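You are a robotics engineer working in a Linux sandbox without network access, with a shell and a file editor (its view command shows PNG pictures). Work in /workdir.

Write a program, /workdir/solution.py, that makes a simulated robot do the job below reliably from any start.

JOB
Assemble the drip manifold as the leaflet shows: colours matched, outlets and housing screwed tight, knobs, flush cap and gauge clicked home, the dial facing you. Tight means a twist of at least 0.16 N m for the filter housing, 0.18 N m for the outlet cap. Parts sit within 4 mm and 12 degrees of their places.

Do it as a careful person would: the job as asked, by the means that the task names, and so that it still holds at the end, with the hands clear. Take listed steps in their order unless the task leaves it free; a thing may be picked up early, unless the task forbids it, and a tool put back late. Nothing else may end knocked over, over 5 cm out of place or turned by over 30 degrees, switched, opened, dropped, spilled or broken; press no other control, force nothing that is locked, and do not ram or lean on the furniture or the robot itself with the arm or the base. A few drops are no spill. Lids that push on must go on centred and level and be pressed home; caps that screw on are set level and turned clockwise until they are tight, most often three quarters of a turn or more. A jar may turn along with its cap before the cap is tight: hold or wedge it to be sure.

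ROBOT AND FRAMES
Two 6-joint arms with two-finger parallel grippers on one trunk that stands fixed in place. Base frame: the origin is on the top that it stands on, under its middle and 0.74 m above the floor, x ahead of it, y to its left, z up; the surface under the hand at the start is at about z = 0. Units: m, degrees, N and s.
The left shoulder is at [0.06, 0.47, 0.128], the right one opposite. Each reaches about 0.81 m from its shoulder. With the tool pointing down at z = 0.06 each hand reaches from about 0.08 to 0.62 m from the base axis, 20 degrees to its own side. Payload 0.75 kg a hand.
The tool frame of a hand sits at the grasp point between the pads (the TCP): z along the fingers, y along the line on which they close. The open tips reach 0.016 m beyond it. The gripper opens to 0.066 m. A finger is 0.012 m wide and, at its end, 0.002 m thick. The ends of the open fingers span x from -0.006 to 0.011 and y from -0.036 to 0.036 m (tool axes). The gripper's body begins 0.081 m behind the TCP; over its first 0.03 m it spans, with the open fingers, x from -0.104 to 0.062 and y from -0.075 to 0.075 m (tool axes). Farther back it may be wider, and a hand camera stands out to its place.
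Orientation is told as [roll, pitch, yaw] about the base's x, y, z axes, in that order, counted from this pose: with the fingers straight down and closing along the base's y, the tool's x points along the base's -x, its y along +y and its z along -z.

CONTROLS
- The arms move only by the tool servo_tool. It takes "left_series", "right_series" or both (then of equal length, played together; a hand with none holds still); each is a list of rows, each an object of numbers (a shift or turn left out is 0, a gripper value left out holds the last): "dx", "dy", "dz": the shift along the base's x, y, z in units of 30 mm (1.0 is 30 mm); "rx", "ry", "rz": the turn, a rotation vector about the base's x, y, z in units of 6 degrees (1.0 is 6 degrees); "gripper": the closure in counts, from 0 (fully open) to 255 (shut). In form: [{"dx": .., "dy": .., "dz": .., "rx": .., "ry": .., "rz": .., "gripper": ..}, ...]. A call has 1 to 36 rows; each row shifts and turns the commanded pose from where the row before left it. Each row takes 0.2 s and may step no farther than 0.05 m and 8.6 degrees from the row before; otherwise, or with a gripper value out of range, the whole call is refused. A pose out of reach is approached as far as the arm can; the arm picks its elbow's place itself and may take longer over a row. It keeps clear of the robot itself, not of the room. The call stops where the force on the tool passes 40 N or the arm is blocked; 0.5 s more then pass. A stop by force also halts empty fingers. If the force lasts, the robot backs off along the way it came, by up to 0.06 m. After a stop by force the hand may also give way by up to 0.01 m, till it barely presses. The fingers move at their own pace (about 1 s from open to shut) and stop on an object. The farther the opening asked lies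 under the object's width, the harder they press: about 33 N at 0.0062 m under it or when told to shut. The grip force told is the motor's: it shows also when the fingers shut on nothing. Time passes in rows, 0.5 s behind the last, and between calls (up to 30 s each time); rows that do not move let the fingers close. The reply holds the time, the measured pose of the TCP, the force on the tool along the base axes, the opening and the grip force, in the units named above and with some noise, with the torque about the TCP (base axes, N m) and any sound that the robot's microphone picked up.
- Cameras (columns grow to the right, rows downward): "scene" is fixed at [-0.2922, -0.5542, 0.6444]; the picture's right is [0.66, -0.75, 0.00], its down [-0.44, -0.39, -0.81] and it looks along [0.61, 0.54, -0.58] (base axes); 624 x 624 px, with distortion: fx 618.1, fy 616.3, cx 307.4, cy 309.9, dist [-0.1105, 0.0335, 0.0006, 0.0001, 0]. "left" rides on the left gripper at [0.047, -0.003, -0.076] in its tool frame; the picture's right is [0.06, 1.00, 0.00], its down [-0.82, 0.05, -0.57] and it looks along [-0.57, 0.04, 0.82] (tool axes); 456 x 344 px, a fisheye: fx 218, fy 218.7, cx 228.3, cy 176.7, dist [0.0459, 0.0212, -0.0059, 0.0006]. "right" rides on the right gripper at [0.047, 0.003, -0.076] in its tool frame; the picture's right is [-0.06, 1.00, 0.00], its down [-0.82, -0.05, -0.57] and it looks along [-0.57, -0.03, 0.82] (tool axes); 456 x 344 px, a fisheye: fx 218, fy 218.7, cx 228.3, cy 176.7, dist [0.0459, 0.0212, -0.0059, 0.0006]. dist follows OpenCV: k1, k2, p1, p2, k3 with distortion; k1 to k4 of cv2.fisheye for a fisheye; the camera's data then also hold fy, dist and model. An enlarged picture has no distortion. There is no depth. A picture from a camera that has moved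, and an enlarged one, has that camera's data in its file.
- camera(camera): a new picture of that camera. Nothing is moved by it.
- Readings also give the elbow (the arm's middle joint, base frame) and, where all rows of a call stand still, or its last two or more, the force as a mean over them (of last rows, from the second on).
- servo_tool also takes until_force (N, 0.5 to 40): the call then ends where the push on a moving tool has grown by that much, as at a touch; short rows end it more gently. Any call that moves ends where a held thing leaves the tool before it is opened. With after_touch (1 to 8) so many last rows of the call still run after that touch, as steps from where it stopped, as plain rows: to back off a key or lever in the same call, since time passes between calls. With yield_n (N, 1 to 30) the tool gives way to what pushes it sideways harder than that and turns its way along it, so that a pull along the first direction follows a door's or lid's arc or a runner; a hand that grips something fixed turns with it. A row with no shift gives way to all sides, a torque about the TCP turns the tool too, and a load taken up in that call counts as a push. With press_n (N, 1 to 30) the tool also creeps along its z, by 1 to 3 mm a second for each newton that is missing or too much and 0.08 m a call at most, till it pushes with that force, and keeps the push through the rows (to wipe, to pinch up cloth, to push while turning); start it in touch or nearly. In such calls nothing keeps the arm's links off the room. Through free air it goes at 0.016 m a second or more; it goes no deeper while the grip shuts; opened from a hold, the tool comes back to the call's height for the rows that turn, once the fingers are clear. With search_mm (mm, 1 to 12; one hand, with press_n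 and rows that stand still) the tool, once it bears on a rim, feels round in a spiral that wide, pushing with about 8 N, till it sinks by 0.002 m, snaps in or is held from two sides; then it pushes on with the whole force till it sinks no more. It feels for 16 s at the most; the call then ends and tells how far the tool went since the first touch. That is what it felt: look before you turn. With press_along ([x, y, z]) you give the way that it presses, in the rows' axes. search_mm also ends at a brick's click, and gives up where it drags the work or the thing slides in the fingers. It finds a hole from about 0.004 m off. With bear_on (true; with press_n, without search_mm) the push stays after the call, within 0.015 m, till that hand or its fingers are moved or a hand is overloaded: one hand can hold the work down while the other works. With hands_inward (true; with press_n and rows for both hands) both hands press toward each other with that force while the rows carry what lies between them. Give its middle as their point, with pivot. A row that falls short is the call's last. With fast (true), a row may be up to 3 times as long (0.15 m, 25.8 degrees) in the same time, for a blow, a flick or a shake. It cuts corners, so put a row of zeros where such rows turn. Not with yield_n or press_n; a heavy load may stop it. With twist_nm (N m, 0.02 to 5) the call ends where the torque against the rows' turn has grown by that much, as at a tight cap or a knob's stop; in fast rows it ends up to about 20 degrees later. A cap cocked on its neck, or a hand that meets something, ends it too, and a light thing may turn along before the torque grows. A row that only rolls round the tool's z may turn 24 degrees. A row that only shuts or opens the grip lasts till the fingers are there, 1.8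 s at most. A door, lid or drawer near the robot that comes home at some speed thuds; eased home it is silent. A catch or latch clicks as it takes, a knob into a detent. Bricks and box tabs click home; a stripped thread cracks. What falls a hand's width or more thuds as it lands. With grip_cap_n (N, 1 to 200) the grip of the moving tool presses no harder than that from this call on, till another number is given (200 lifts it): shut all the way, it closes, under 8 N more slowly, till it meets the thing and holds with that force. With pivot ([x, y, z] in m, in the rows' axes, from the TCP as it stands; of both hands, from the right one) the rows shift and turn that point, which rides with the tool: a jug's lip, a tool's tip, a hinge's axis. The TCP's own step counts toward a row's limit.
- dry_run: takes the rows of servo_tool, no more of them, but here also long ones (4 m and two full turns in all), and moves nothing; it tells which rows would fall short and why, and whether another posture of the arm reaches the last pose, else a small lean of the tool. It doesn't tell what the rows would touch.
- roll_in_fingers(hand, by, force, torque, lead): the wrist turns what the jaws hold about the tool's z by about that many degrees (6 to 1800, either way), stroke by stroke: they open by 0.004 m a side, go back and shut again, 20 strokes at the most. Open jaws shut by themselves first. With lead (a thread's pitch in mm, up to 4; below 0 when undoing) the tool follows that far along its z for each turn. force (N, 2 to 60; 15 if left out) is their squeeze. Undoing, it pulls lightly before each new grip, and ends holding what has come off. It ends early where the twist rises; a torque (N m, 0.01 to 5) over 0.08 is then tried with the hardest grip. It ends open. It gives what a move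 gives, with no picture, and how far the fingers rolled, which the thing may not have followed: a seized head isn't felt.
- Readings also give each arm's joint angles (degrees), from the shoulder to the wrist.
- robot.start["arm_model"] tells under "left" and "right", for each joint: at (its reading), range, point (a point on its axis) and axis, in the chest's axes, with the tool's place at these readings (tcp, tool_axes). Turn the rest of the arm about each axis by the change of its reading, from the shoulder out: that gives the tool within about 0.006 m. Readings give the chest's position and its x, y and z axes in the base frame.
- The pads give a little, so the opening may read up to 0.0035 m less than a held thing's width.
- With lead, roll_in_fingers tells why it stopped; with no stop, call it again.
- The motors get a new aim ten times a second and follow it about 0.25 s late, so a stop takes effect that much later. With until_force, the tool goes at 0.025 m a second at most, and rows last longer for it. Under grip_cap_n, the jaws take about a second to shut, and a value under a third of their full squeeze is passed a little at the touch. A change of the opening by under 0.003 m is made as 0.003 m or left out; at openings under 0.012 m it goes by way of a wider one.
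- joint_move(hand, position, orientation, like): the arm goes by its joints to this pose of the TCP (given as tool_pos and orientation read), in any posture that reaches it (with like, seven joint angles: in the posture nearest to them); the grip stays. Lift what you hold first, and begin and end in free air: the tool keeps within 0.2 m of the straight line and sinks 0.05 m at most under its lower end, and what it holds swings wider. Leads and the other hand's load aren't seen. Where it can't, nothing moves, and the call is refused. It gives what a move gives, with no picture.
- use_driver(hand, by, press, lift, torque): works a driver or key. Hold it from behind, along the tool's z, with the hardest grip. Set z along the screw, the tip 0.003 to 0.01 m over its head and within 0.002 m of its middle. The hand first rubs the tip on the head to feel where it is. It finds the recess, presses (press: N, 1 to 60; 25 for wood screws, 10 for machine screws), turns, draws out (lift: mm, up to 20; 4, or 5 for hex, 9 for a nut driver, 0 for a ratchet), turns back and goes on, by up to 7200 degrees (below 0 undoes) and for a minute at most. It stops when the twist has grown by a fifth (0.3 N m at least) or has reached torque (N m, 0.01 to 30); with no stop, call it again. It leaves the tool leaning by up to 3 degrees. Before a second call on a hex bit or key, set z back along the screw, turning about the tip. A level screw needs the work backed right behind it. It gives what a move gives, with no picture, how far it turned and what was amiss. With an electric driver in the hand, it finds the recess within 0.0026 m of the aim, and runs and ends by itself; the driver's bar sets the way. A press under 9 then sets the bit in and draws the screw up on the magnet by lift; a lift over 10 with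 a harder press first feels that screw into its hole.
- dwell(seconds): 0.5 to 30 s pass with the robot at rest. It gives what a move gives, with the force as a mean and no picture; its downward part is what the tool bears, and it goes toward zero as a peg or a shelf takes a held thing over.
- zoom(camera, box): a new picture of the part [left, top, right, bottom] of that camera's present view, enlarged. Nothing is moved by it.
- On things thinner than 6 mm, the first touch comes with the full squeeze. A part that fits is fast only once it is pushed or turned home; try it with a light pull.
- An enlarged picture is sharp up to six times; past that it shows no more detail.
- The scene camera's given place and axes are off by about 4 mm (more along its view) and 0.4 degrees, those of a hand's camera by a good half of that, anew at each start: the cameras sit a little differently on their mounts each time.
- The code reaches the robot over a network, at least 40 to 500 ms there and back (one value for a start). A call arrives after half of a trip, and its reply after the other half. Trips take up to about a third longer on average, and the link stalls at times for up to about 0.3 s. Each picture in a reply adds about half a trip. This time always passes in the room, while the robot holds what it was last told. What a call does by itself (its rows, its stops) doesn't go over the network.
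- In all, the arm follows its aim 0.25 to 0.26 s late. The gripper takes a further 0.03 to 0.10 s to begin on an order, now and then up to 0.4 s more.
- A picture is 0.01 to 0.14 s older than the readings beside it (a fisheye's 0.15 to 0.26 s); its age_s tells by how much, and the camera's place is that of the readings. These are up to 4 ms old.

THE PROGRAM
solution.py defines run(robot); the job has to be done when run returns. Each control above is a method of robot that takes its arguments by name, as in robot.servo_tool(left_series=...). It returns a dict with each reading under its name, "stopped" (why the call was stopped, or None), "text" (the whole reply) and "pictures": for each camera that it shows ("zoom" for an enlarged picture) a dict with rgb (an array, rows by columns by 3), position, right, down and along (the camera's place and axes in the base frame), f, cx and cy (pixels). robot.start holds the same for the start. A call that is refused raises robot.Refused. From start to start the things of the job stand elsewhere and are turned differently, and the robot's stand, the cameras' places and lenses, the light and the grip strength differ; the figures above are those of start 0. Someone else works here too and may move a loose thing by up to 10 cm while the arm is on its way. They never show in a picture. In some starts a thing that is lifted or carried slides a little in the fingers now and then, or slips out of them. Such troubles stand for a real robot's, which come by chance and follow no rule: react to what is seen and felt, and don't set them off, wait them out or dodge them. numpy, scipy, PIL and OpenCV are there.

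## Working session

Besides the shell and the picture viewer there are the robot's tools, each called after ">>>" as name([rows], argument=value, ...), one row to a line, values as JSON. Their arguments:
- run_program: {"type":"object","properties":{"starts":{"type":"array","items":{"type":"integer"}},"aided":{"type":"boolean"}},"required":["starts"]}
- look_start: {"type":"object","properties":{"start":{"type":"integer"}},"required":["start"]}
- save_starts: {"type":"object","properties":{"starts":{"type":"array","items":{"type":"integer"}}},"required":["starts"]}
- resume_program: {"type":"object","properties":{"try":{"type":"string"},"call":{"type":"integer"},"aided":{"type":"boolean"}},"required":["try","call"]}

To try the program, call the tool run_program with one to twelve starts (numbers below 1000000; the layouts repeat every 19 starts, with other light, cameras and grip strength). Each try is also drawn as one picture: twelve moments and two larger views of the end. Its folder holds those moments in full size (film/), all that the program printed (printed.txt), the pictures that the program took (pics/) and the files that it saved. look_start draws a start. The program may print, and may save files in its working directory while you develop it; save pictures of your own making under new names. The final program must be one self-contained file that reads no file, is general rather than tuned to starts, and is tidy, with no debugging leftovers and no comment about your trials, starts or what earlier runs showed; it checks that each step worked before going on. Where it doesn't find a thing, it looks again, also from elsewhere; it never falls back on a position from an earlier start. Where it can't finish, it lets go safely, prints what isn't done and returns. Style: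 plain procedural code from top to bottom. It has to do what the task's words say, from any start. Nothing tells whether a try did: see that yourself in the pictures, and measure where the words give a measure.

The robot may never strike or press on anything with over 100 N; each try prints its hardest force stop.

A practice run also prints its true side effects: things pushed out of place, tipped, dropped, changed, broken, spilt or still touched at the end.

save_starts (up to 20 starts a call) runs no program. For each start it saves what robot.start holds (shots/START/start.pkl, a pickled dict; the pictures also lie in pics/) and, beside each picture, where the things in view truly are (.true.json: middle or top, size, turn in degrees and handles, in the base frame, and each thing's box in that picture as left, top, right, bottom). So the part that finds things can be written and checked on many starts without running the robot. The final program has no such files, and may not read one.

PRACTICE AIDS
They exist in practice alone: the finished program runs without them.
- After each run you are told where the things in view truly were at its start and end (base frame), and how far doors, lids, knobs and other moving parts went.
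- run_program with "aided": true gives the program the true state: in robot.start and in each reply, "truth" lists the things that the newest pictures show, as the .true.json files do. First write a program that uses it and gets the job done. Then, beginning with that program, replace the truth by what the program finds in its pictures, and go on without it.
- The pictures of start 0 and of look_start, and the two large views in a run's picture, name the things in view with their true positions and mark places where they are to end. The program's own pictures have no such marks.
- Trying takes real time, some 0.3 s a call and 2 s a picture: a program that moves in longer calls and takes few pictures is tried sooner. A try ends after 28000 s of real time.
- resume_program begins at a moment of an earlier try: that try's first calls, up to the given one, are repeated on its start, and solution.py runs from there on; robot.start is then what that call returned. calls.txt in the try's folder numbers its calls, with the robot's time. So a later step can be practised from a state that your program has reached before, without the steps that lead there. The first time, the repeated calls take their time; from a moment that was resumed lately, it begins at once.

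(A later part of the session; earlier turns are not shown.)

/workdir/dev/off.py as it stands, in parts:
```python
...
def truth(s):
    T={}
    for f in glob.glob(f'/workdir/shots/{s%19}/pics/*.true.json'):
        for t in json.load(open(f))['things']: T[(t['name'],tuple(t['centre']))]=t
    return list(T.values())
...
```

```bash
cd /workdir && cat src/s5_sight.py src/s6_find.py dev/hooks.py dev/off.py
```

```text
# ---------------------------------------------------------------- looking

# A finger as the hulls of its blade and its knuckle: z, half its width, and its inner and outer face (mm).
FINGER = [[(17, 6.8, -0.7, 3.5), (-40, 17.5, 1, 24), (-62, 17.5, 3, 24)],
          [(-34, 15, 4, 33), (-40, 21, 4, 35), (-52, 22, 4, 35), (-90, 16, 4, 38)]]


def finger_hulls(opening):
    return [np.array([(x * width, side * (opening / 2 / MM + face), z) for z, width, *faces in hull
                      for face in faces for x in (-1, 1)]) * MM for hull in FINGER for side in (-1, 1)]


def place_picture(job, arm, pic):
    """Gives a picture its camera's best known pose and marks what the fingers hide."""
    mount = true_mount(arm, job.errors)
    pic['tool'] = true_tool(arm, pic['reading'], job.errors)
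    pic['pose'] = pic['tool'] @ mount
    hidden = np.zeros(pic['rgb'].shape[:2], np.uint8)
    for hull in finger_hulls(pic['opening']):
        points = carry(inv(mount), np.vstack([(hull[:, None] * share + hull * (1 - share)).reshape(-1, 3)
                                              for share in (0.25, 0.5)]))
        corners = np.clip(project(pic, points[points[:, 2] > 0.004]), -3000, 3000).astype(np.int32)
        cv2.fillConvexPoly(hidden, cv2.convexHull(corners), 1)
    if pic.get('model') == 'fisheye':
        rows, columns = np.indices(hidden.shape)
        hidden[np.hypot(columns - pic['cx'], rows - pic['cy']) > 0.545 * hidden.shape[1]] = 1
    pic['hidden'] = cv2.dilate(hidden, np.ones((5, 5), np.uint8)) > 0


def take_picture(job, arm, middle=None, radius=None):
    """The hand camera's whole view, or an enlarged part that holds a ball."""
    if middle is None:
        pic = dict(job.robot.camera(camera=arm.hand)['pictures'][arm.hand])
    else:
        seen = carry(inv(tool_pose(job, arm) @ true_mount(arm, job.errors)), middle)
        half = np.clip(arm.lens['f'] * np.arctan(radius / norm(seen)), 38, 170)
        centre = np.clip(project(arm.lens, seen), half, np.array(arm.lens['size']) - half)
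        pic = dict(job.robot.zoom(camera=arm.hand, box=np.r_[centre - half, centre + half].tolist())['pictures']['zoom'])
        pic.update(cx=pic['cx'] - 0.5, cy=pic['cy'] - 0.5)
    pic.update(reading=camera_reading(pic) @ inv(arm.mount), opening=job.reply[arm.hand + '_opening'], slopes={},
               soft=cv2.GaussianBlur(pic['rgb'].astype(np.float32), (0, 0), 0.8))
    place_picture(job, arm, pic)
    return pic


def surroundings(job, but=None):
    """The solids of everything known, except the manifold and one thing."""
    solids = list(GROUND)
    for thing in job.things:
        if thing is not but:
            solids += placed(thing.shape, pose_of(job, thing))
    return solids


def pose_of(job, thing):
    """Things that are held, or mounted, ride with what carries them."""
    if thing.arm:
        return tool_pose(job, thing.arm) @ thing.pose
    return true_board(job.errors) @ thing.pose if thing.mounted else thing.pose


def swung(pic, pose, points, shift):
    """The pose, turned about the camera so that its points move in the picture by a shift."""
    pixel = pixels_of(pic, carry(pose, points)).mean(0)
    return pic['pose'] @ aligning(rays(pic, pixel), rays(pic, pixel + shift)) @ inv(pic['pose']) @ pose


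def sight_board(job, arm, pic):
    """Corrects the filter by the manifold's edges in a picture. Tells whether they were found."""
    def seen(errors):
        return inv(true_tool(arm, pic['reading'], errors) @ true_mount(arm, errors)) @ true_board(errors)

    board, backdrop = true_board(job.errors), surroundings(job)
    points = visible_edges(pic, job.manifold, board, backdrop).points
    if len(points) < 80:
        return False
    back = inv(seen(job.errors))
    slopes = np.array([to_twist(back @ seen(job.errors + step)) for step in np.eye(len(job.errors)) * 1e-6]).T / 1e-6
    doubt = slopes @ job.doubt @ slopes.T
    middle = points.mean(0)
    lever = np.c_[np.eye(3), np.cross(np.eye(3), middle).T]
    blur = np.sqrt(np.trace(lever @ doubt @ lever.T) / 2) * pic['f'] / norm(carry(inv(back), middle))
    guess, reaches = board, (6, 4, 3, 3)
    if blur > 2.5:
        shift, _ = best_shift(pic, job.manifold, board, backdrop, min(4 * blur, 50))
        guess, reaches = swung(pic, board, points, shift), (10, 8, 6, 5, 4, 3)
    fit = fit_shape(pic, job.manifold, board, backdrop, doubt, reaches, guess)
    surprise = np.sqrt(fit.twist @ inv(doubt) @ fit.twist)
    DEV.log('board', arm.hand, 'blur', blur, 'match', fit.match, fit.count, 'surprise', surprise, 'move', (carry(fit.pose, middle) - carry(board, middle)) / MM, fit.twist[3:] / DEG)  #D
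    if fit.match < 0.5 or surprise > 9:
        return False
    gain = job.doubt @ slopes.T @ inv(doubt)
    for _ in range(3):
        job.errors = job.errors + gain @ to_twist(inv(pic['pose'] @ seen(job.errors)) @ fit.pose)
    job.doubt = job.doubt - gain @ (doubt - fit.doubt) @ gain.T
    passing = slice(arm.errors + 15, arm.errors + 21)
    job.doubt[passing, passing] += np.diag(ARM_DOUBT[15:] ** 2) / 10
    place_picture(job, arm, pic)
    return True


# ---------------------------------------------------------------- finding things

PALETTE = dict(COLOURS, table=TABLE, board=BOARD, wood=WOOD, brass=BRASS, white=WHITE, clear=CLEAR)
SORTS = list(PALETTE) + ['black', 'unseen']


def chroma(colours):
    logs = np.log(np.asarray(colours, np.float32) + 8)
    return logs[..., ::2] - logs[..., 1:2]


def sorts_of(colours):
    """The number, in SORTS, of each colour."""
    sorts = ((chroma(colours)[..., None, :] - chroma(list(PALETTE.values()))) ** 2).sum(-1).argmin(-1)
    return np.where(np.max(colours, -1) < 58, SORTS.index('black'), sorts)


def over_table(points):
    return (abs(points[..., 1]) < 0.56) & (points[..., 0] > -0.08) & (points[..., 0] < 0.68)


def sort_pixels(arm, pic):
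    """Sorts a picture's pixels by colour. The table's colour makes up for the light and the camera's cast."""
    if 'sorts' not in pic:
        pixels = np.argwhere(~pic['hidden'][::6, ::6])[:, ::-1] * 6
        colours = pic['soft'][pixels[:, 1], pixels[:, 0]][over_table(at_height(pic, pixels, 0))]
        tones = chroma(colours)
        greenish = (norm(tones - chroma(TABLE / arm.gain), axis=1) < 0.15) & (colours[:, 1] > 60)
        if greenish.sum() > 200:
            arm.gain = TABLE / np.median(colours[greenish], axis=0)
        pic['sorts'] = np.where(pic['hidden'], SORTS.index('unseen'), sorts_of(pic['soft'] * arm.gain))
    return pic['sorts']


AKIN = np.eye(len(SORTS))
for one, other in (('white', 'clear'), ('white', 'board'), ('brass', 'wood'), ('orange', 'wood'), ('blue', 'clear'),
                   ('green', 'black'), ('blue', 'black'), ('red', 'black'), ('clear', 'white'), ('wood', 'board')):
    AKIN[SORTS.index(one), SORTS.index(other)] = 0.5
CUBE = np.array([(x, y, z) for x in (-1, 1) for y in (-1, 1) for z in (-1, 1)])


def likeness(pic, shape, pose, backdrop=()):
    """How well the sorted pixels agree with a shape at a pose, and how much of the shape is in view."""
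    to_camera = inv(pic['pose'])
    solids = placed(shape, to_camera @ pose)
    corners = np.vstack([carry(solid.frame, CUBE) for solid in solids])
    if corners[:, 2].min() < 0.01:
        corners = corners[corners[:, 2] > 0.01]
    if len(corners) < 4:
        return 0.0, 0.0
    corners = np.clip(project(pic, corners), -150, 600)
    low, size = corners.min(0), np.ptp(corners, axis=0) + 1
    low, size = low - 0.12 * size.min(), size + 0.24 * size.min()
    pixels = low + size * np.indices((36, 36)).reshape(2, -1).T / 35
    _, _, which = cast(solids + placed(backdrop, to_camera), rays(pic, pixels), to_camera[:3, 2])
    inside, seen = (which >= 0) & (which < len(shape)), in_view(pic, pixels, 0) & (which < len(shape))
    if (inside & seen).sum() < 10:
        return 0.0, 0.0
    u, v = pixels[seen].astype(int).T
    found, wanted = pic['sorts'][v, u], sorts_of([solid.colour for solid in shape])
    agreeing = AKIN[wanted[which[seen]], found][inside[seen]].sum()
    stray = np.isin(found[~inside[seen]], wanted).sum()
    return agreeing / ((inside & seen).sum() + stray), (inside & seen).sum() / inside.sum()


def climb(score, pose, stride, turn, rounds):
    """Slides and turns a pose on the table, in ever smaller steps, while its score rises."""
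    best = score(pose)
    for _ in range(rounds):
        for x, y, yaw in ((1, 0, 0), (-1, 0, 0), (0, 1, 0), (0, -1, 0), (0, 0, 1), (0, 0, -1))[:6 if turn else 4]:
            while True:
                tried = moved_to(turned(z=yaw * turn) @ pose, pose[:3, 3] + (x * stride, y * stride, 0))
                value = score(tried)
                if value <= best:
                    break
                best, pose = value, tried
        stride, turn = stride * 0.6, turn * 0.6
    return best, pose


def resting(shape, pose):
    """The pose, raised or lowered until the shape just touches the table."""
    lows = [solid.frame[2, 3] - abs(solid.frame[2, 2]) - (norm if solid.round else np.sum)(abs(solid.frame[2, :2]))
            for solid in placed(shape, pose)]
    return shifted(z=-min(lows)) @ pose


# For each kind of thing: the colours that it is sought by, and the tilts in which it can rest (degrees).
KINDS = {'knob': (['white'], (0, 90)), 'insert': (list(COLOURS), (0, 75, 180)), 'cap': (['black'], (0, 90)),
         'screen': (['white', 'clear'], (0, 90)), 'housing': (['clear', 'white'], (0, 96)),
         'flush cap': (['brass'], (0, 90)), 'gauge': (['brass'], (-90,)), 'marker': (list(COLOURS), (90,)),
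         'stand': (['wood'], (0,)), 'rack': (['wood'], (0,))}
ROUND = ('knob', 'insert', 'cap', 'screen', 'housing', 'flush cap')


def new_thing(kind, colour, pose):
    return SimpleNamespace(kind=kind, colour=colour, shape=part_shape(kind, colour), pose=pose, arm=None, mounted=False,
                           likeness=1.0, grain=0.0)


def guesses_for(pic, sort, pixel, area):
    """Things, in each way that they can rest, whose parts of that colour would show as this patch."""
    for kind, (sought_by, tilts) in KINDS.items():
        if sort not in sought_by:
            continue
        colour = sort if sort in COLOURS else None
        shape = part_shape(kind, colour)
        own = [solid for solid in shape if SORTS[sorts_of(solid.colour)] in sought_by]
        sizes = np.array([np.sort(norm(solid.frame[:3, :3], axis=0))[1:].prod() * 4 for solid in own])
        middle = np.average([solid.frame[:3, 3] for solid in own], axis=0, weights=sizes)
        for tilt in tilts:
            for yaw in [0] if kind in ROUND and tilt in (0, 180) else np.arange(0, 360, 30):
                pose = resting(shape, turned(z=yaw * DEG) @ turned(y=tilt * DEG))
                spot = at_height(pic, pixel, carry(pose, middle)[2])
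                if 0.12 < area * (norm(spot - pic['pose'][:3, 3]) / pic['f']) ** 2 / sizes.sum() < 2.6:
                    yield new_thing(kind, colour, shifted(*spot - carry(pose, middle)) @ pose)


def is_upright(pose):
    return pose[2, 2] > 0.9


def refine(job, pic, thing, shift=3.0):
    """Lays a resting thing's edges on the picture's."""
    axes = np.kron(np.eye(2), thing.pose[:3, :3])
    spins = thing.kind in ROUND and abs(thing.pose[2, 2]) > 0.9
    doubt = axes.T @ spread((shift, shift, 0.5), (0.3, 0.3, 0.01 if spins else 6)) @ axes
    reach = np.clip(shift * MM * pic['f'] / norm(thing.pose[:3, 3] - pic['pose'][:3, 3]), 3, 12)
    backdrop = surroundings(job, thing) + placed(job.manifold, true_board(job.errors))
    fit = fit_shape(pic, thing.shape, thing.pose, backdrop, doubt, (reach, reach, max(reach / 2, 3), 3))
    DEV.keep(pic)  #D
    if fit.match > 0.3:
        thing.pose = fit.pose
    return fit


def scan(job, arm, pic):
    """Brings the list of loose things up to date with a picture."""
    sorts, eye = sort_pixels(arm, pic).copy(), pic['pose'][:3, 3]
    fixed = placed(job.manifold, true_board(job.errors)) + job.fixtures
    fixed += [solid for thing in job.things if not is_loose(thing) for solid in placed(thing.shape, pose_of(job, thing))]
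    grid = np.indices(sorts.shape)[::-1, ::3, ::3]
    pixels = grid.reshape(2, -1).T
    covered = (cast(placed(fixed, inv(pic['pose'])), rays(pic, pixels), np.zeros(3))[2] >= 0)
    covered |= ~over_table(at_height(pic, pixels, 0))
    covered = cv2.dilate(covered.reshape(grid.shape[1:]).astype(np.uint8), np.ones((3, 3), np.uint8))
    sorts[cv2.resize(covered, sorts.shape[::-1], interpolation=cv2.INTER_NEAREST) > 0] = SORTS.index('unseen')
    pic = dict(pic, sorts=sorts, hidden=sorts == SORTS.index('unseen'), _ovs=pic.setdefault('_ovs', []))
    found = []
    for sort in ('wood', 'brass', 'black', 'white', 'clear', *COLOURS):
        mask = cv2.morphologyEx((sorts == SORTS.index(sort)).astype(np.uint8), cv2.MORPH_OPEN, np.ones((3, 3), np.uint8))
        _, _, stats, centres = cv2.connectedComponentsWithStats(mask)
        for area, centre in zip(stats[1:, cv2.CC_STAT_AREA], centres[1:]):
            guesses = list(guesses_for(pic, sort, centre, area))
            guesses.sort(key=lambda guess: -likeness(pic, guess.shape, guess.pose)[0])
            best = {}
            for guess in guesses:
                best.setdefault((guess.kind, round(guess.pose[2, 2], 1)), guess)
            for guess in list(best.values())[:3]:
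                spins = guess.kind in ROUND and abs(guess.pose[2, 2]) > 0.9
                guess.likeness, guess.pose = climb(lambda pose: likeness(pic, guess.shape, pose)[0], guess.pose, 3 * MM,
                                                   0 if spins else 10 * DEG, 2)
                guess.grain = norm(guess.pose[:3, 3] - eye) / pic['f']
                if guess.likeness > 0.45 and likeness(pic, guess.shape, guess.pose)[1] > 0.8:
                    found.append(guess)
    return found


def is_loose(thing):
    return not (thing.arm or thing.mounted)

import pickle, numpy as np, cv2, time, os
class Dev:
    n=0; on=False; last=None; ims=[]; f=None; rob=None; k=0
    def log(s,*a):
        if not s.on: return
        if s.f is None: s.f=open('dev.txt','w')
        t=[(np.array2string(np.asarray(x,float),precision=2,suppress_small=True,max_line_width=300) if isinstance(x,(np.ndarray,list)) and np.asarray(x).dtype.kind in 'fi' else f'{x:.2f}' if isinstance(x,float) else str(x)) for x in a]
        s.f.write(f'#{s.calls()} '+' '.join(t)+'\n'); s.f.flush()
    def calls(s): return s.n
    def overlay(s,pic,uv,good): pic['_ov']=(uv,good)
    def keep(s,pic): pic.setdefault('_ovs',[]).append(pic.pop('_ov',(np.zeros((0,2)),np.zeros(0,bool))))
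    def draw(s,pic):
        if '_ov' in pic: s.keep(pic)
        im=np.clip(pic['rgb'].astype(np.float32)*1.25,0,255).astype(np.uint8)
        for uv,good in pic.get('_ovs',[]):
            for p,g in zip(uv,good):
                if abs(p).max()<2000: cv2.circle(im,(int(round(p[0])),int(round(p[1]))),0 if g else 1,(0,255,0) if g else (255,0,255),-1)
        return im
    def show(s,pic,tag):
        if not s.on: return
        os.makedirs('ov',exist_ok=True); s.k+=1
        cv2.imwrite(f'ov/{pic.get("_n",0):04d}_{tag.replace(" ","_")}.jpg',s.draw(pic)[...,::-1],[1,88])
    def checkpoint(s,job,tag):
        if not s.on: return
        d={k:v for k,v in vars(job).items() if k!='robot'}
        os.makedirs('cp',exist_ok=True); pickle.dump(d,open(f'cp/{s.n}.pkl','wb')); s.log('CHECKPOINT',tag,'t',round(time.time()-s.t0),'cpu',round(time.process_time()))
DEV=Dev(); DEV.t0=time.time()
class Rec:
    def __init__(s,robot,n=0):
        s.r=robot; s.start=robot.start; s.Refused=robot.Refused; s.f=open('log.pkl','wb'); DEV.n=n; DEV.on=True; s._w('start',{},robot.start)
    def _w(s,n,kw,r):
        r=dict(r)
        if 'pictures' in r: r['pictures']={c:{k:(v if k!='rgb' else None) for k,v in p.items()} for c,p in r['pictures'].items()}
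        r.pop('scene',0); r.pop('left',0); r.pop('right',0); r.pop('zoom',0)
        pickle.dump((n,kw,r),s.f); s.f.flush()
    def __getattr__(s,n):
        fn=getattr(s.r,n)
        def g(**kw):
            try: r=fn(**kw)
            except s.Refused as e:
                DEV.log('REFUSED',n,e); raise
            DEV.n+=1; s._w(n,kw,r)
            for p in r.get('pictures',{}).values(): p['_n']=DEV.n
            return r
        return g
import sys; sys.path.insert(0,'/workdir'); sys.path.insert(0,'/workdir/dev')
import pickle, json, glob, time, os
from solution import *
np.set_printoptions(precision=2,suppress=True,linewidth=220)
def truth(s):
    T={}
    for f in glob.glob(f'/workdir/shots/{s%19}/pics/*.true.json'):
        for t in json.load(open(f))['things']: T[(t['name'],tuple(t['centre']))]=t
    return list(T.values())
class Fake:
    def camera(s,camera): return {'pictures':{camera:s.pic}}
def newjob(start):
    job=SimpleNamespace(robot=Fake(),reply=start,arms=[new_arm(start,h) for h in HANDS],errors=np.zeros(45),things=[])
    job.doubt=np.diag(np.r_[.02,.02,.05,ARM_DOUBT,ARM_DOUBT]**2); job.manifold=manifold_shape(list(COLOURS)); return job
def trueboard(s):
    m=[t for t in truth(s) if t['name']=='drip manifold'][0]
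    return shifted(*m['centre'])@turned(z=(m['yaw']+90)*DEG)@shifted(.012,.022,-.039)
def mont(ims,cols,out):
    h=max(i.shape[0] for i in ims); w=max(i.shape[1] for i in ims); M=np.zeros((h*((len(ims)+cols-1)//cols),w*cols,3),np.uint8)
    for k,i in enumerate(ims): M[k//cols*h:k//cols*h+i.shape[0],k%cols*w:k%cols*w+i.shape[1]]=i
    cv2.imwrite(out,M[...,::-1])
def edge_of_mask(im,pic):
    e=cv2.morphologyEx(pic['hidden'].astype(np.uint8),cv2.MORPH_GRADIENT,np.ones((2,2),np.uint8))>0; im[e]=(255,255,0); return im
```

```bash
cd /workdir && cat exp/e5.py dev/t1.py dev/t2.py dev/t5.py; ls exp tmp start0/pics; python -c "
import sys; sys.path.insert(0,'dev')
from off import *
for t in truth(0): print(t)
"
```

```text
def run(robot):
    robot=Rec(robot); start=robot.start
    job=SimpleNamespace(robot=robot,reply=start,arms=[new_arm(start,h) for h in HANDS],errors=np.zeros(45),doubt=np.eye(45))
    out=[]
    for arm in job.arms:
        other=job.arms[arm is job.arms[0]]; s=arm.side
        follow(job,other,[pointing([.3,-.5*s,.26],0,0)])
        for x,y,z,yaw,lean in ((.36,.14,.23,0,0),(.20,.17,.24,0,-15),(.30,.36,.24,0,-15),(.43,.33,.22,0,0),(.38,.12,.17,-90,0),(.32,.10,.16,-45,25),(.36,.12,.17,50,0)):
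            follow(job,arm,[pointing([x,y*s,z],yaw*s*DEG,lean*DEG)]); 
            p=robot.camera(camera=arm.hand)['pictures'][arm.hand]; out.append((arm.hand,job.reply,p))
    import pickle; pickle.dump((start,out),open('views.pkl','wb'))
from off import *
DEV.log=lambda *a: print(*[np.round(x,2) if not isinstance(x,str) else x for x in a]) if len(sys.argv)>1 else None
ims=[]; res={}
for s in (1,3,6,9,13):
    start,views=pickle.load(open(f'runs/013_start{s}/views.pkl','rb')); job=newjob(start); B=trueboard(s)
    job.errors[:3]=B[0,3]+.01,B[1,3]-.01,0; t0=time.time(); oks=[]
    for h,r,p in views:
        arm=job.arms[HANDS.index(h)]; note_reply(job,r); job.robot.pic=p; pic=take_picture(job,arm); oks.append(int(sight_board(job,arm,pic)))
        if len(oks) in(1,5,9,13): ims.append(edge_of_mask(DEV.draw(pic),pic))
    print(s,oks,'t',round(time.time()-t0,1),'board err',(job.errors[:2]-B[:2,3])/MM,(job.errors[2]-heading(B[:,0]))/DEG, 'sd',np.sqrt(np.diag(job.doubt))[:2]/MM)
    for a in job.arms:
        e=job.errors[a.errors:]; sd=np.sqrt(np.diag(job.doubt))[a.errors:]; print('   dq',e[:6]/DEG,'base',e[6:9]/MM,'mount',e[9:12]/MM,e[12:15]/DEG,'sd',sd[9:12]/MM)
    res[s]=job.errors,job.doubt
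pickle.dump(res,open('tmp/cal.pkl','wb'))
mont(ims,4,'tmp/a.png')
from off import *
cal=pickle.load(open('tmp/cal.pkl','rb')); out={}
def pics(s):
    start,views=pickle.load(open(f'runs/013_start{s}/views.pkl','rb')); job=newjob(start); job.errors,job.doubt=cal[s]
    for h,r,p in views:
        arm=job.arms[HANDS.index(h)]; note_reply(job,r); job.robot.pic=p; pic=take_picture(job,arm); sight_board(job,arm,pic); yield job,arm,pic
if __name__=='__main__':
  for s in (1,3,6,9,13):
    tr=truth(s); tabs=[]
    for job,arm,pic in pics(s):
        v,u=np.mgrid[0:344:4,0:456:4]; px=np.c_[u.ravel(),v.ravel()]; P=at_height(pic,px,0); ok=in_view(pic,px)&(abs(P[:,1])<.5)&(P[:,0]>0)&(P[:,0]<.55)
        c=pic['soft'][px[ok,1],px[ok,0]]; ch=np.log(c[:,[0,2]]+8)-np.log(c[:,[1]]+8)
        d=norm(ch[::8,None]-ch[None,::8],axis=2); m=ch[::8][(d<.04).sum(1).argmax()]; tab=np.median(c[norm(ch-m,axis=1)<.05],0); tabs.append(tab)
        off=true_board(job.errors)[:3,3]-trueboard(s)[:3,3]
        for t in tr:
            if t['name'] in('drip manifold','line marker'): continue
            P=np.array(t['centre'])+off; P[2]=t['foot_top_z'][1]-.003
            q=pixels_of(pic,P[None])
            if in_view(pic,q,12)[0] and norm(P-pic['pose'][:3,3])<.38:
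                x,y=q[0].round().astype(int); out.setdefault(t['name'],[]).append(np.median(pic['soft'][y-3:y+4,x-3:x+4].reshape(-1,3),0)/tab*TABLE)
    print(s,np.array(tabs).round()[[0,1,3,7,8,10]].tolist())
  for k,v in out.items():
    v=np.array(v); print(k,len(v),np.percentile(v,[10,50,90],axis=0).round().tolist())
    if k=='flow insert':
        ch=np.log(v/v.mean(1,keepdims=True))
        for n,c in COLOURS.items():
            w=v[norm(ch-np.log(np.array(c)/np.mean(c)),axis=1)<.55]; print('  ',n,len(w),np.percentile(w,[10,50,90],axis=0).round().tolist())
from t2 import *
N={'filter screen':'screen','flow insert':'insert','filter housing':'housing','pressure gauge':'gauge','outlet cap':'cap','valve knob':'knob','flush cap':'flush cap'}
for s in (1,9):
    tr=[t for t in truth(s) if t['name'] in N]
    for k,(job,arm,pic) in enumerate(pics(s)):
        if k not in(1,2,3,8,9,10): continue
        job.fixtures=[]; t0=time.time(); F=scan(job,arm,pic); print('pic',s,k,round(time.time()-t0,1))
        G={}
        for f in F: 
            c=carry(f.pose,[0,0,.01]); key=next((g for g in G if norm(np.array(g)-c[:2])<.03),tuple(c[:2])); G.setdefault(key,[]).append(f)
        for g,L in G.items():
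            t=min(tr,key=lambda t:norm(np.array(t['centre'][:2])-g)); d=norm(np.array(t['centre'][:2])-g)
            print('   ',np.round(g,2),N[t['name']] if d<.04 else '?','|',' '.join(f'{f.kind}/{f.colour or ""}/{np.arccos(f.pose[2,2])/DEG:.0f}={f.likeness:.2f}' for f in sorted(L,key=lambda f:-f.likeness)[:4]))
exp:
e1.py
e2.py
e3.py
e4.py
e5.py

start0/pics:
000_left.json
000_left.png
000_right.json
000_right.png
000_scene.json
000_scene.png

tmp:
a.png
b.png
ba2.pkl
c.png
cal.pkl
fix.pkl
m0.png
m1.png
m2.png
m3.png
mont.py
views1.pkl
{'name': 'drip manifold', 'centre': [0.393, -0.001, 0.039], 'size': [0.436, 0.14, 0.078], 'yaw': -90.0, 'tilt': 0, 'foot_top_z': [0.0, 0.078], 'box': [-26, 25, 232, 159]}
{'name': 'filter screen', 'centre': [0.238, 0.164, 0.029], 'size': [0.026, 0.026, 0.058], 'yaw': 63.0, 'tilt': 0, 'foot_top_z': [0.0, 0.058], 'box': [172, -44, 208, -6]}
{'name': 'flow insert', 'centre': [0.109, -0.04, 0.013], 'size': [0.025, 0.025, 0.025], 'yaw': -79.0, 'tilt': 0, 'foot_top_z': [0.0, 0.025]}
{'name': 'line marker', 'centre': [0.321, -0.298, 0.056], 'size': [0.044, 0.004, 0.102], 'yaw': -89.0, 'tilt': 3, 'foot_top_z': [0.005, 0.107]}
{'name': 'flow insert', 'centre': [0.256, 0.053, 0.013], 'size': [0.025, 0.025, 0.025], 'yaw': 61.0, 'tilt': 0, 'foot_top_z': [0.0, 0.025], 'box': [92, -15, 122, 13]}
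{'name': 'line marker', 'centre': [0.413, -0.297, 0.056], 'size': [0.044, 0.004, 0.102], 'yaw': -89.0, 'tilt': 3, 'foot_top_z': [0.005, 0.107], 'box': [-38, 122, -24, 135]}
{'name': 'flow insert', 'centre': [0.17, -0.149, 0.013], 'size': [0.025, 0.025, 0.025], 'yaw': 24.0, 'tilt': 0, 'foot_top_z': [0.0, 0.025]}
{'name': 'line marker', 'centre': [0.275, -0.299, 0.056], 'size': [0.044, 0.004, 0.102], 'yaw': -89.0, 'tilt': 3, 'foot_top_z': [0.005, 0.107]}
{'name': 'flow insert', 'centre': [0.155, 0.226, 0.013], 'size': [0.025, 0.025, 0.025], 'yaw': -161.0, 'tilt': 0, 'foot_top_z': [0.0, 0.025], 'box': [241, -92, 267, -69]}
{'name': 'line marker', 'centre': [0.367, -0.298, 0.056], 'size': [0.044, 0.004, 0.102], 'yaw': -89.0, 'tilt': 3, 'foot_top_z': [0.005, 0.107]}
{'name': 'filter housing', 'centre': [0.459, 0.347, 0.025], 'size': [0.054, 0.054, 0.069], 'yaw': -21.0, 'tilt': 96, 'foot_top_z': [-0.005, 0.056], 'box': [291, 125, 341, 171]}
{'name': 'pressure gauge', 'centre': [0.264, 0.279, 0.01], 'size': [0.044, 0.021, 0.067], 'yaw': -160.0, 'tilt': 91, 'foot_top_z': [0.0, 0.021], 'box': [259, -14, 319, 28]}
{'name': 'outlet cap', 'centre': [0.267, 0.444, 0.021], 'size': [0.036, 0.036, 0.042], 'yaw': -105.0, 'tilt': 0, 'foot_top_z': [0.0, 0.042], 'box': [374, 20, 413, 58]}
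{'name': 'valve knob', 'centre': [0.214, 0.109, 0.008], 'size': [0.026, 0.026, 0.015], 'yaw': -3.0, 'tilt': 0, 'foot_top_z': [0.0, 0.015], 'box': [136, -49, 167, -22]}
{'name': 'outlet cap', 'centre': [0.357, 0.376, 0.021], 'size': [0.036, 0.036, 0.042], 'yaw': -61.0, 'tilt': 0, 'foot_top_z': [0.0, 0.042], 'box': [326, 74, 359, 105]}
{'name': 'valve knob', 'centre': [0.3, -0.387, 0.008], 'size': [0.026, 0.026, 0.015], 'yaw': 165.0, 'tilt': 0, 'foot_top_z': [0.0, 0.015]}
```

View /workdir/start0/pics/000_scene.png

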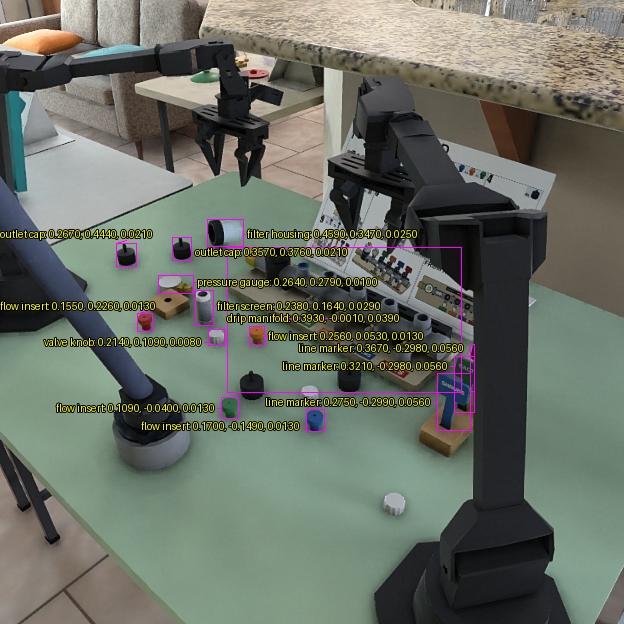

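```bash
cd /workdir && ls runs; ls runs/013_start1/pics | head -30; cat tmp/mont.py; python tmp/mont.py tmp/a.png 4 456 $(ls runs/013_start1/pics/*left.png runs/013_start1/pics/*right.png | head -16); cat exp/e4.py
```

```text
002_start1
003_start8
004_start0
005_start0
006_start8
007_start8
008_start11
008_start15
008_start2
008_start5
009_start0
009_start5
010_start0
011_start0
012_start0
013_start1
013_start13
013_start3
013_start6
013_start9
000_left.json
000_left.png
000_right.json
000_right.png
000_scene.json
000_scene.png
003_left.json
003_left.png
006_left.json
006_left.png
008_left.json
008_left.png
010_left.json
010_left.png
013_left.json
013_left.png
015_left.json
015_left.png
018_left.json
018_left.png
022_right.json
022_right.png
024_right.json
024_right.png
026_right.json
026_right.png
029_right.json
029_right.png
031_right.json
031_right.png
import sys
from PIL import Image, ImageDraw
out=sys.argv[1]; cols=int(sys.argv[2]); w=int(sys.argv[3]); fs=sys.argv[4:]
ims=[Image.open(f).convert('RGB') for f in fs]
ims=[i.resize((w,int(w*i.height/i.width)),Image.LANCZOS) for i in ims]
h=max(i.height for i in ims); rows=(len(ims)+cols-1)//cols
im=Image.new('RGB',(w*cols,h*rows))
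for k,i in enumerate(ims):
    im.paste(i,((k%cols)*w,(k//cols)*h))
    ImageDraw.Draw(im).text(((k%cols)*w+3,(k//cols)*h+3),fs[k].split('/')[-1][:-4],fill=(255,255,0))
im.save(out)
def run(robot):
    robot=Rec(robot); start=robot.start
    job=SimpleNamespace(robot=robot,reply=start,arms=[new_arm(start,h) for h in HANDS],errors=np.zeros(45),doubt=np.eye(45))
    arm=job.arms[0]; rng=np.random.default_rng(0)
    goal=pointing([.40,.10,.12],-30*DEG,0); Rz=turned(z=47*DEG)[:3,:3]
    servo(job,arm,rows_through([tool_pose(job,arm),goal])); c=joints_for(arm,goal)
    def js(ds,still=0,**k):
        nonlocal c
        ps=[pose_for(arm,c)]+[pose_for(arm,c+d) for d in ds]
        servo(job,arm,rows_through(ps)+STILL*still,**k); c=c+ds[-1]
    def err(g): e=difference(tool_pose(job,arm),g); return np.r_[Rz@e[:3]/MM,Rz@e[3:]/DEG]
    for name,W,n,hold in(('A',[1,4,2.2,1.2,-1.6,1.2],1,1),('B',[1,4,2.2,1.2,-1.6,1.2],3,1),('C',[1.5,5,3,2,-2.5,2],2,2)):
        W=np.array(W)*DEG; g=goal
        for i in range(9):
            if i>=3: g=shifted(*rng.normal(0,.7,2)*MM)@goal
            d=joints_for(arm,reading_for(job,arm,g))-joints_for(arm,tool_pose(job,arm))
            js([d-W]*(1+hold)+[d-W*(1-(k+1)/n) for k in range(n)],1); e=err(g)
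            if i%3==2:
                servo(job,arm,STILL*8); DEV.log(name,e,'later',err(g))
            else: DEV.log(name,e)
        for k in range(3):
            js([np.eye(6)[1]*.6*DEG]); DEV.log('   down',err(g))
        js([np.eye(6)[1]*-1.8*DEG])
```

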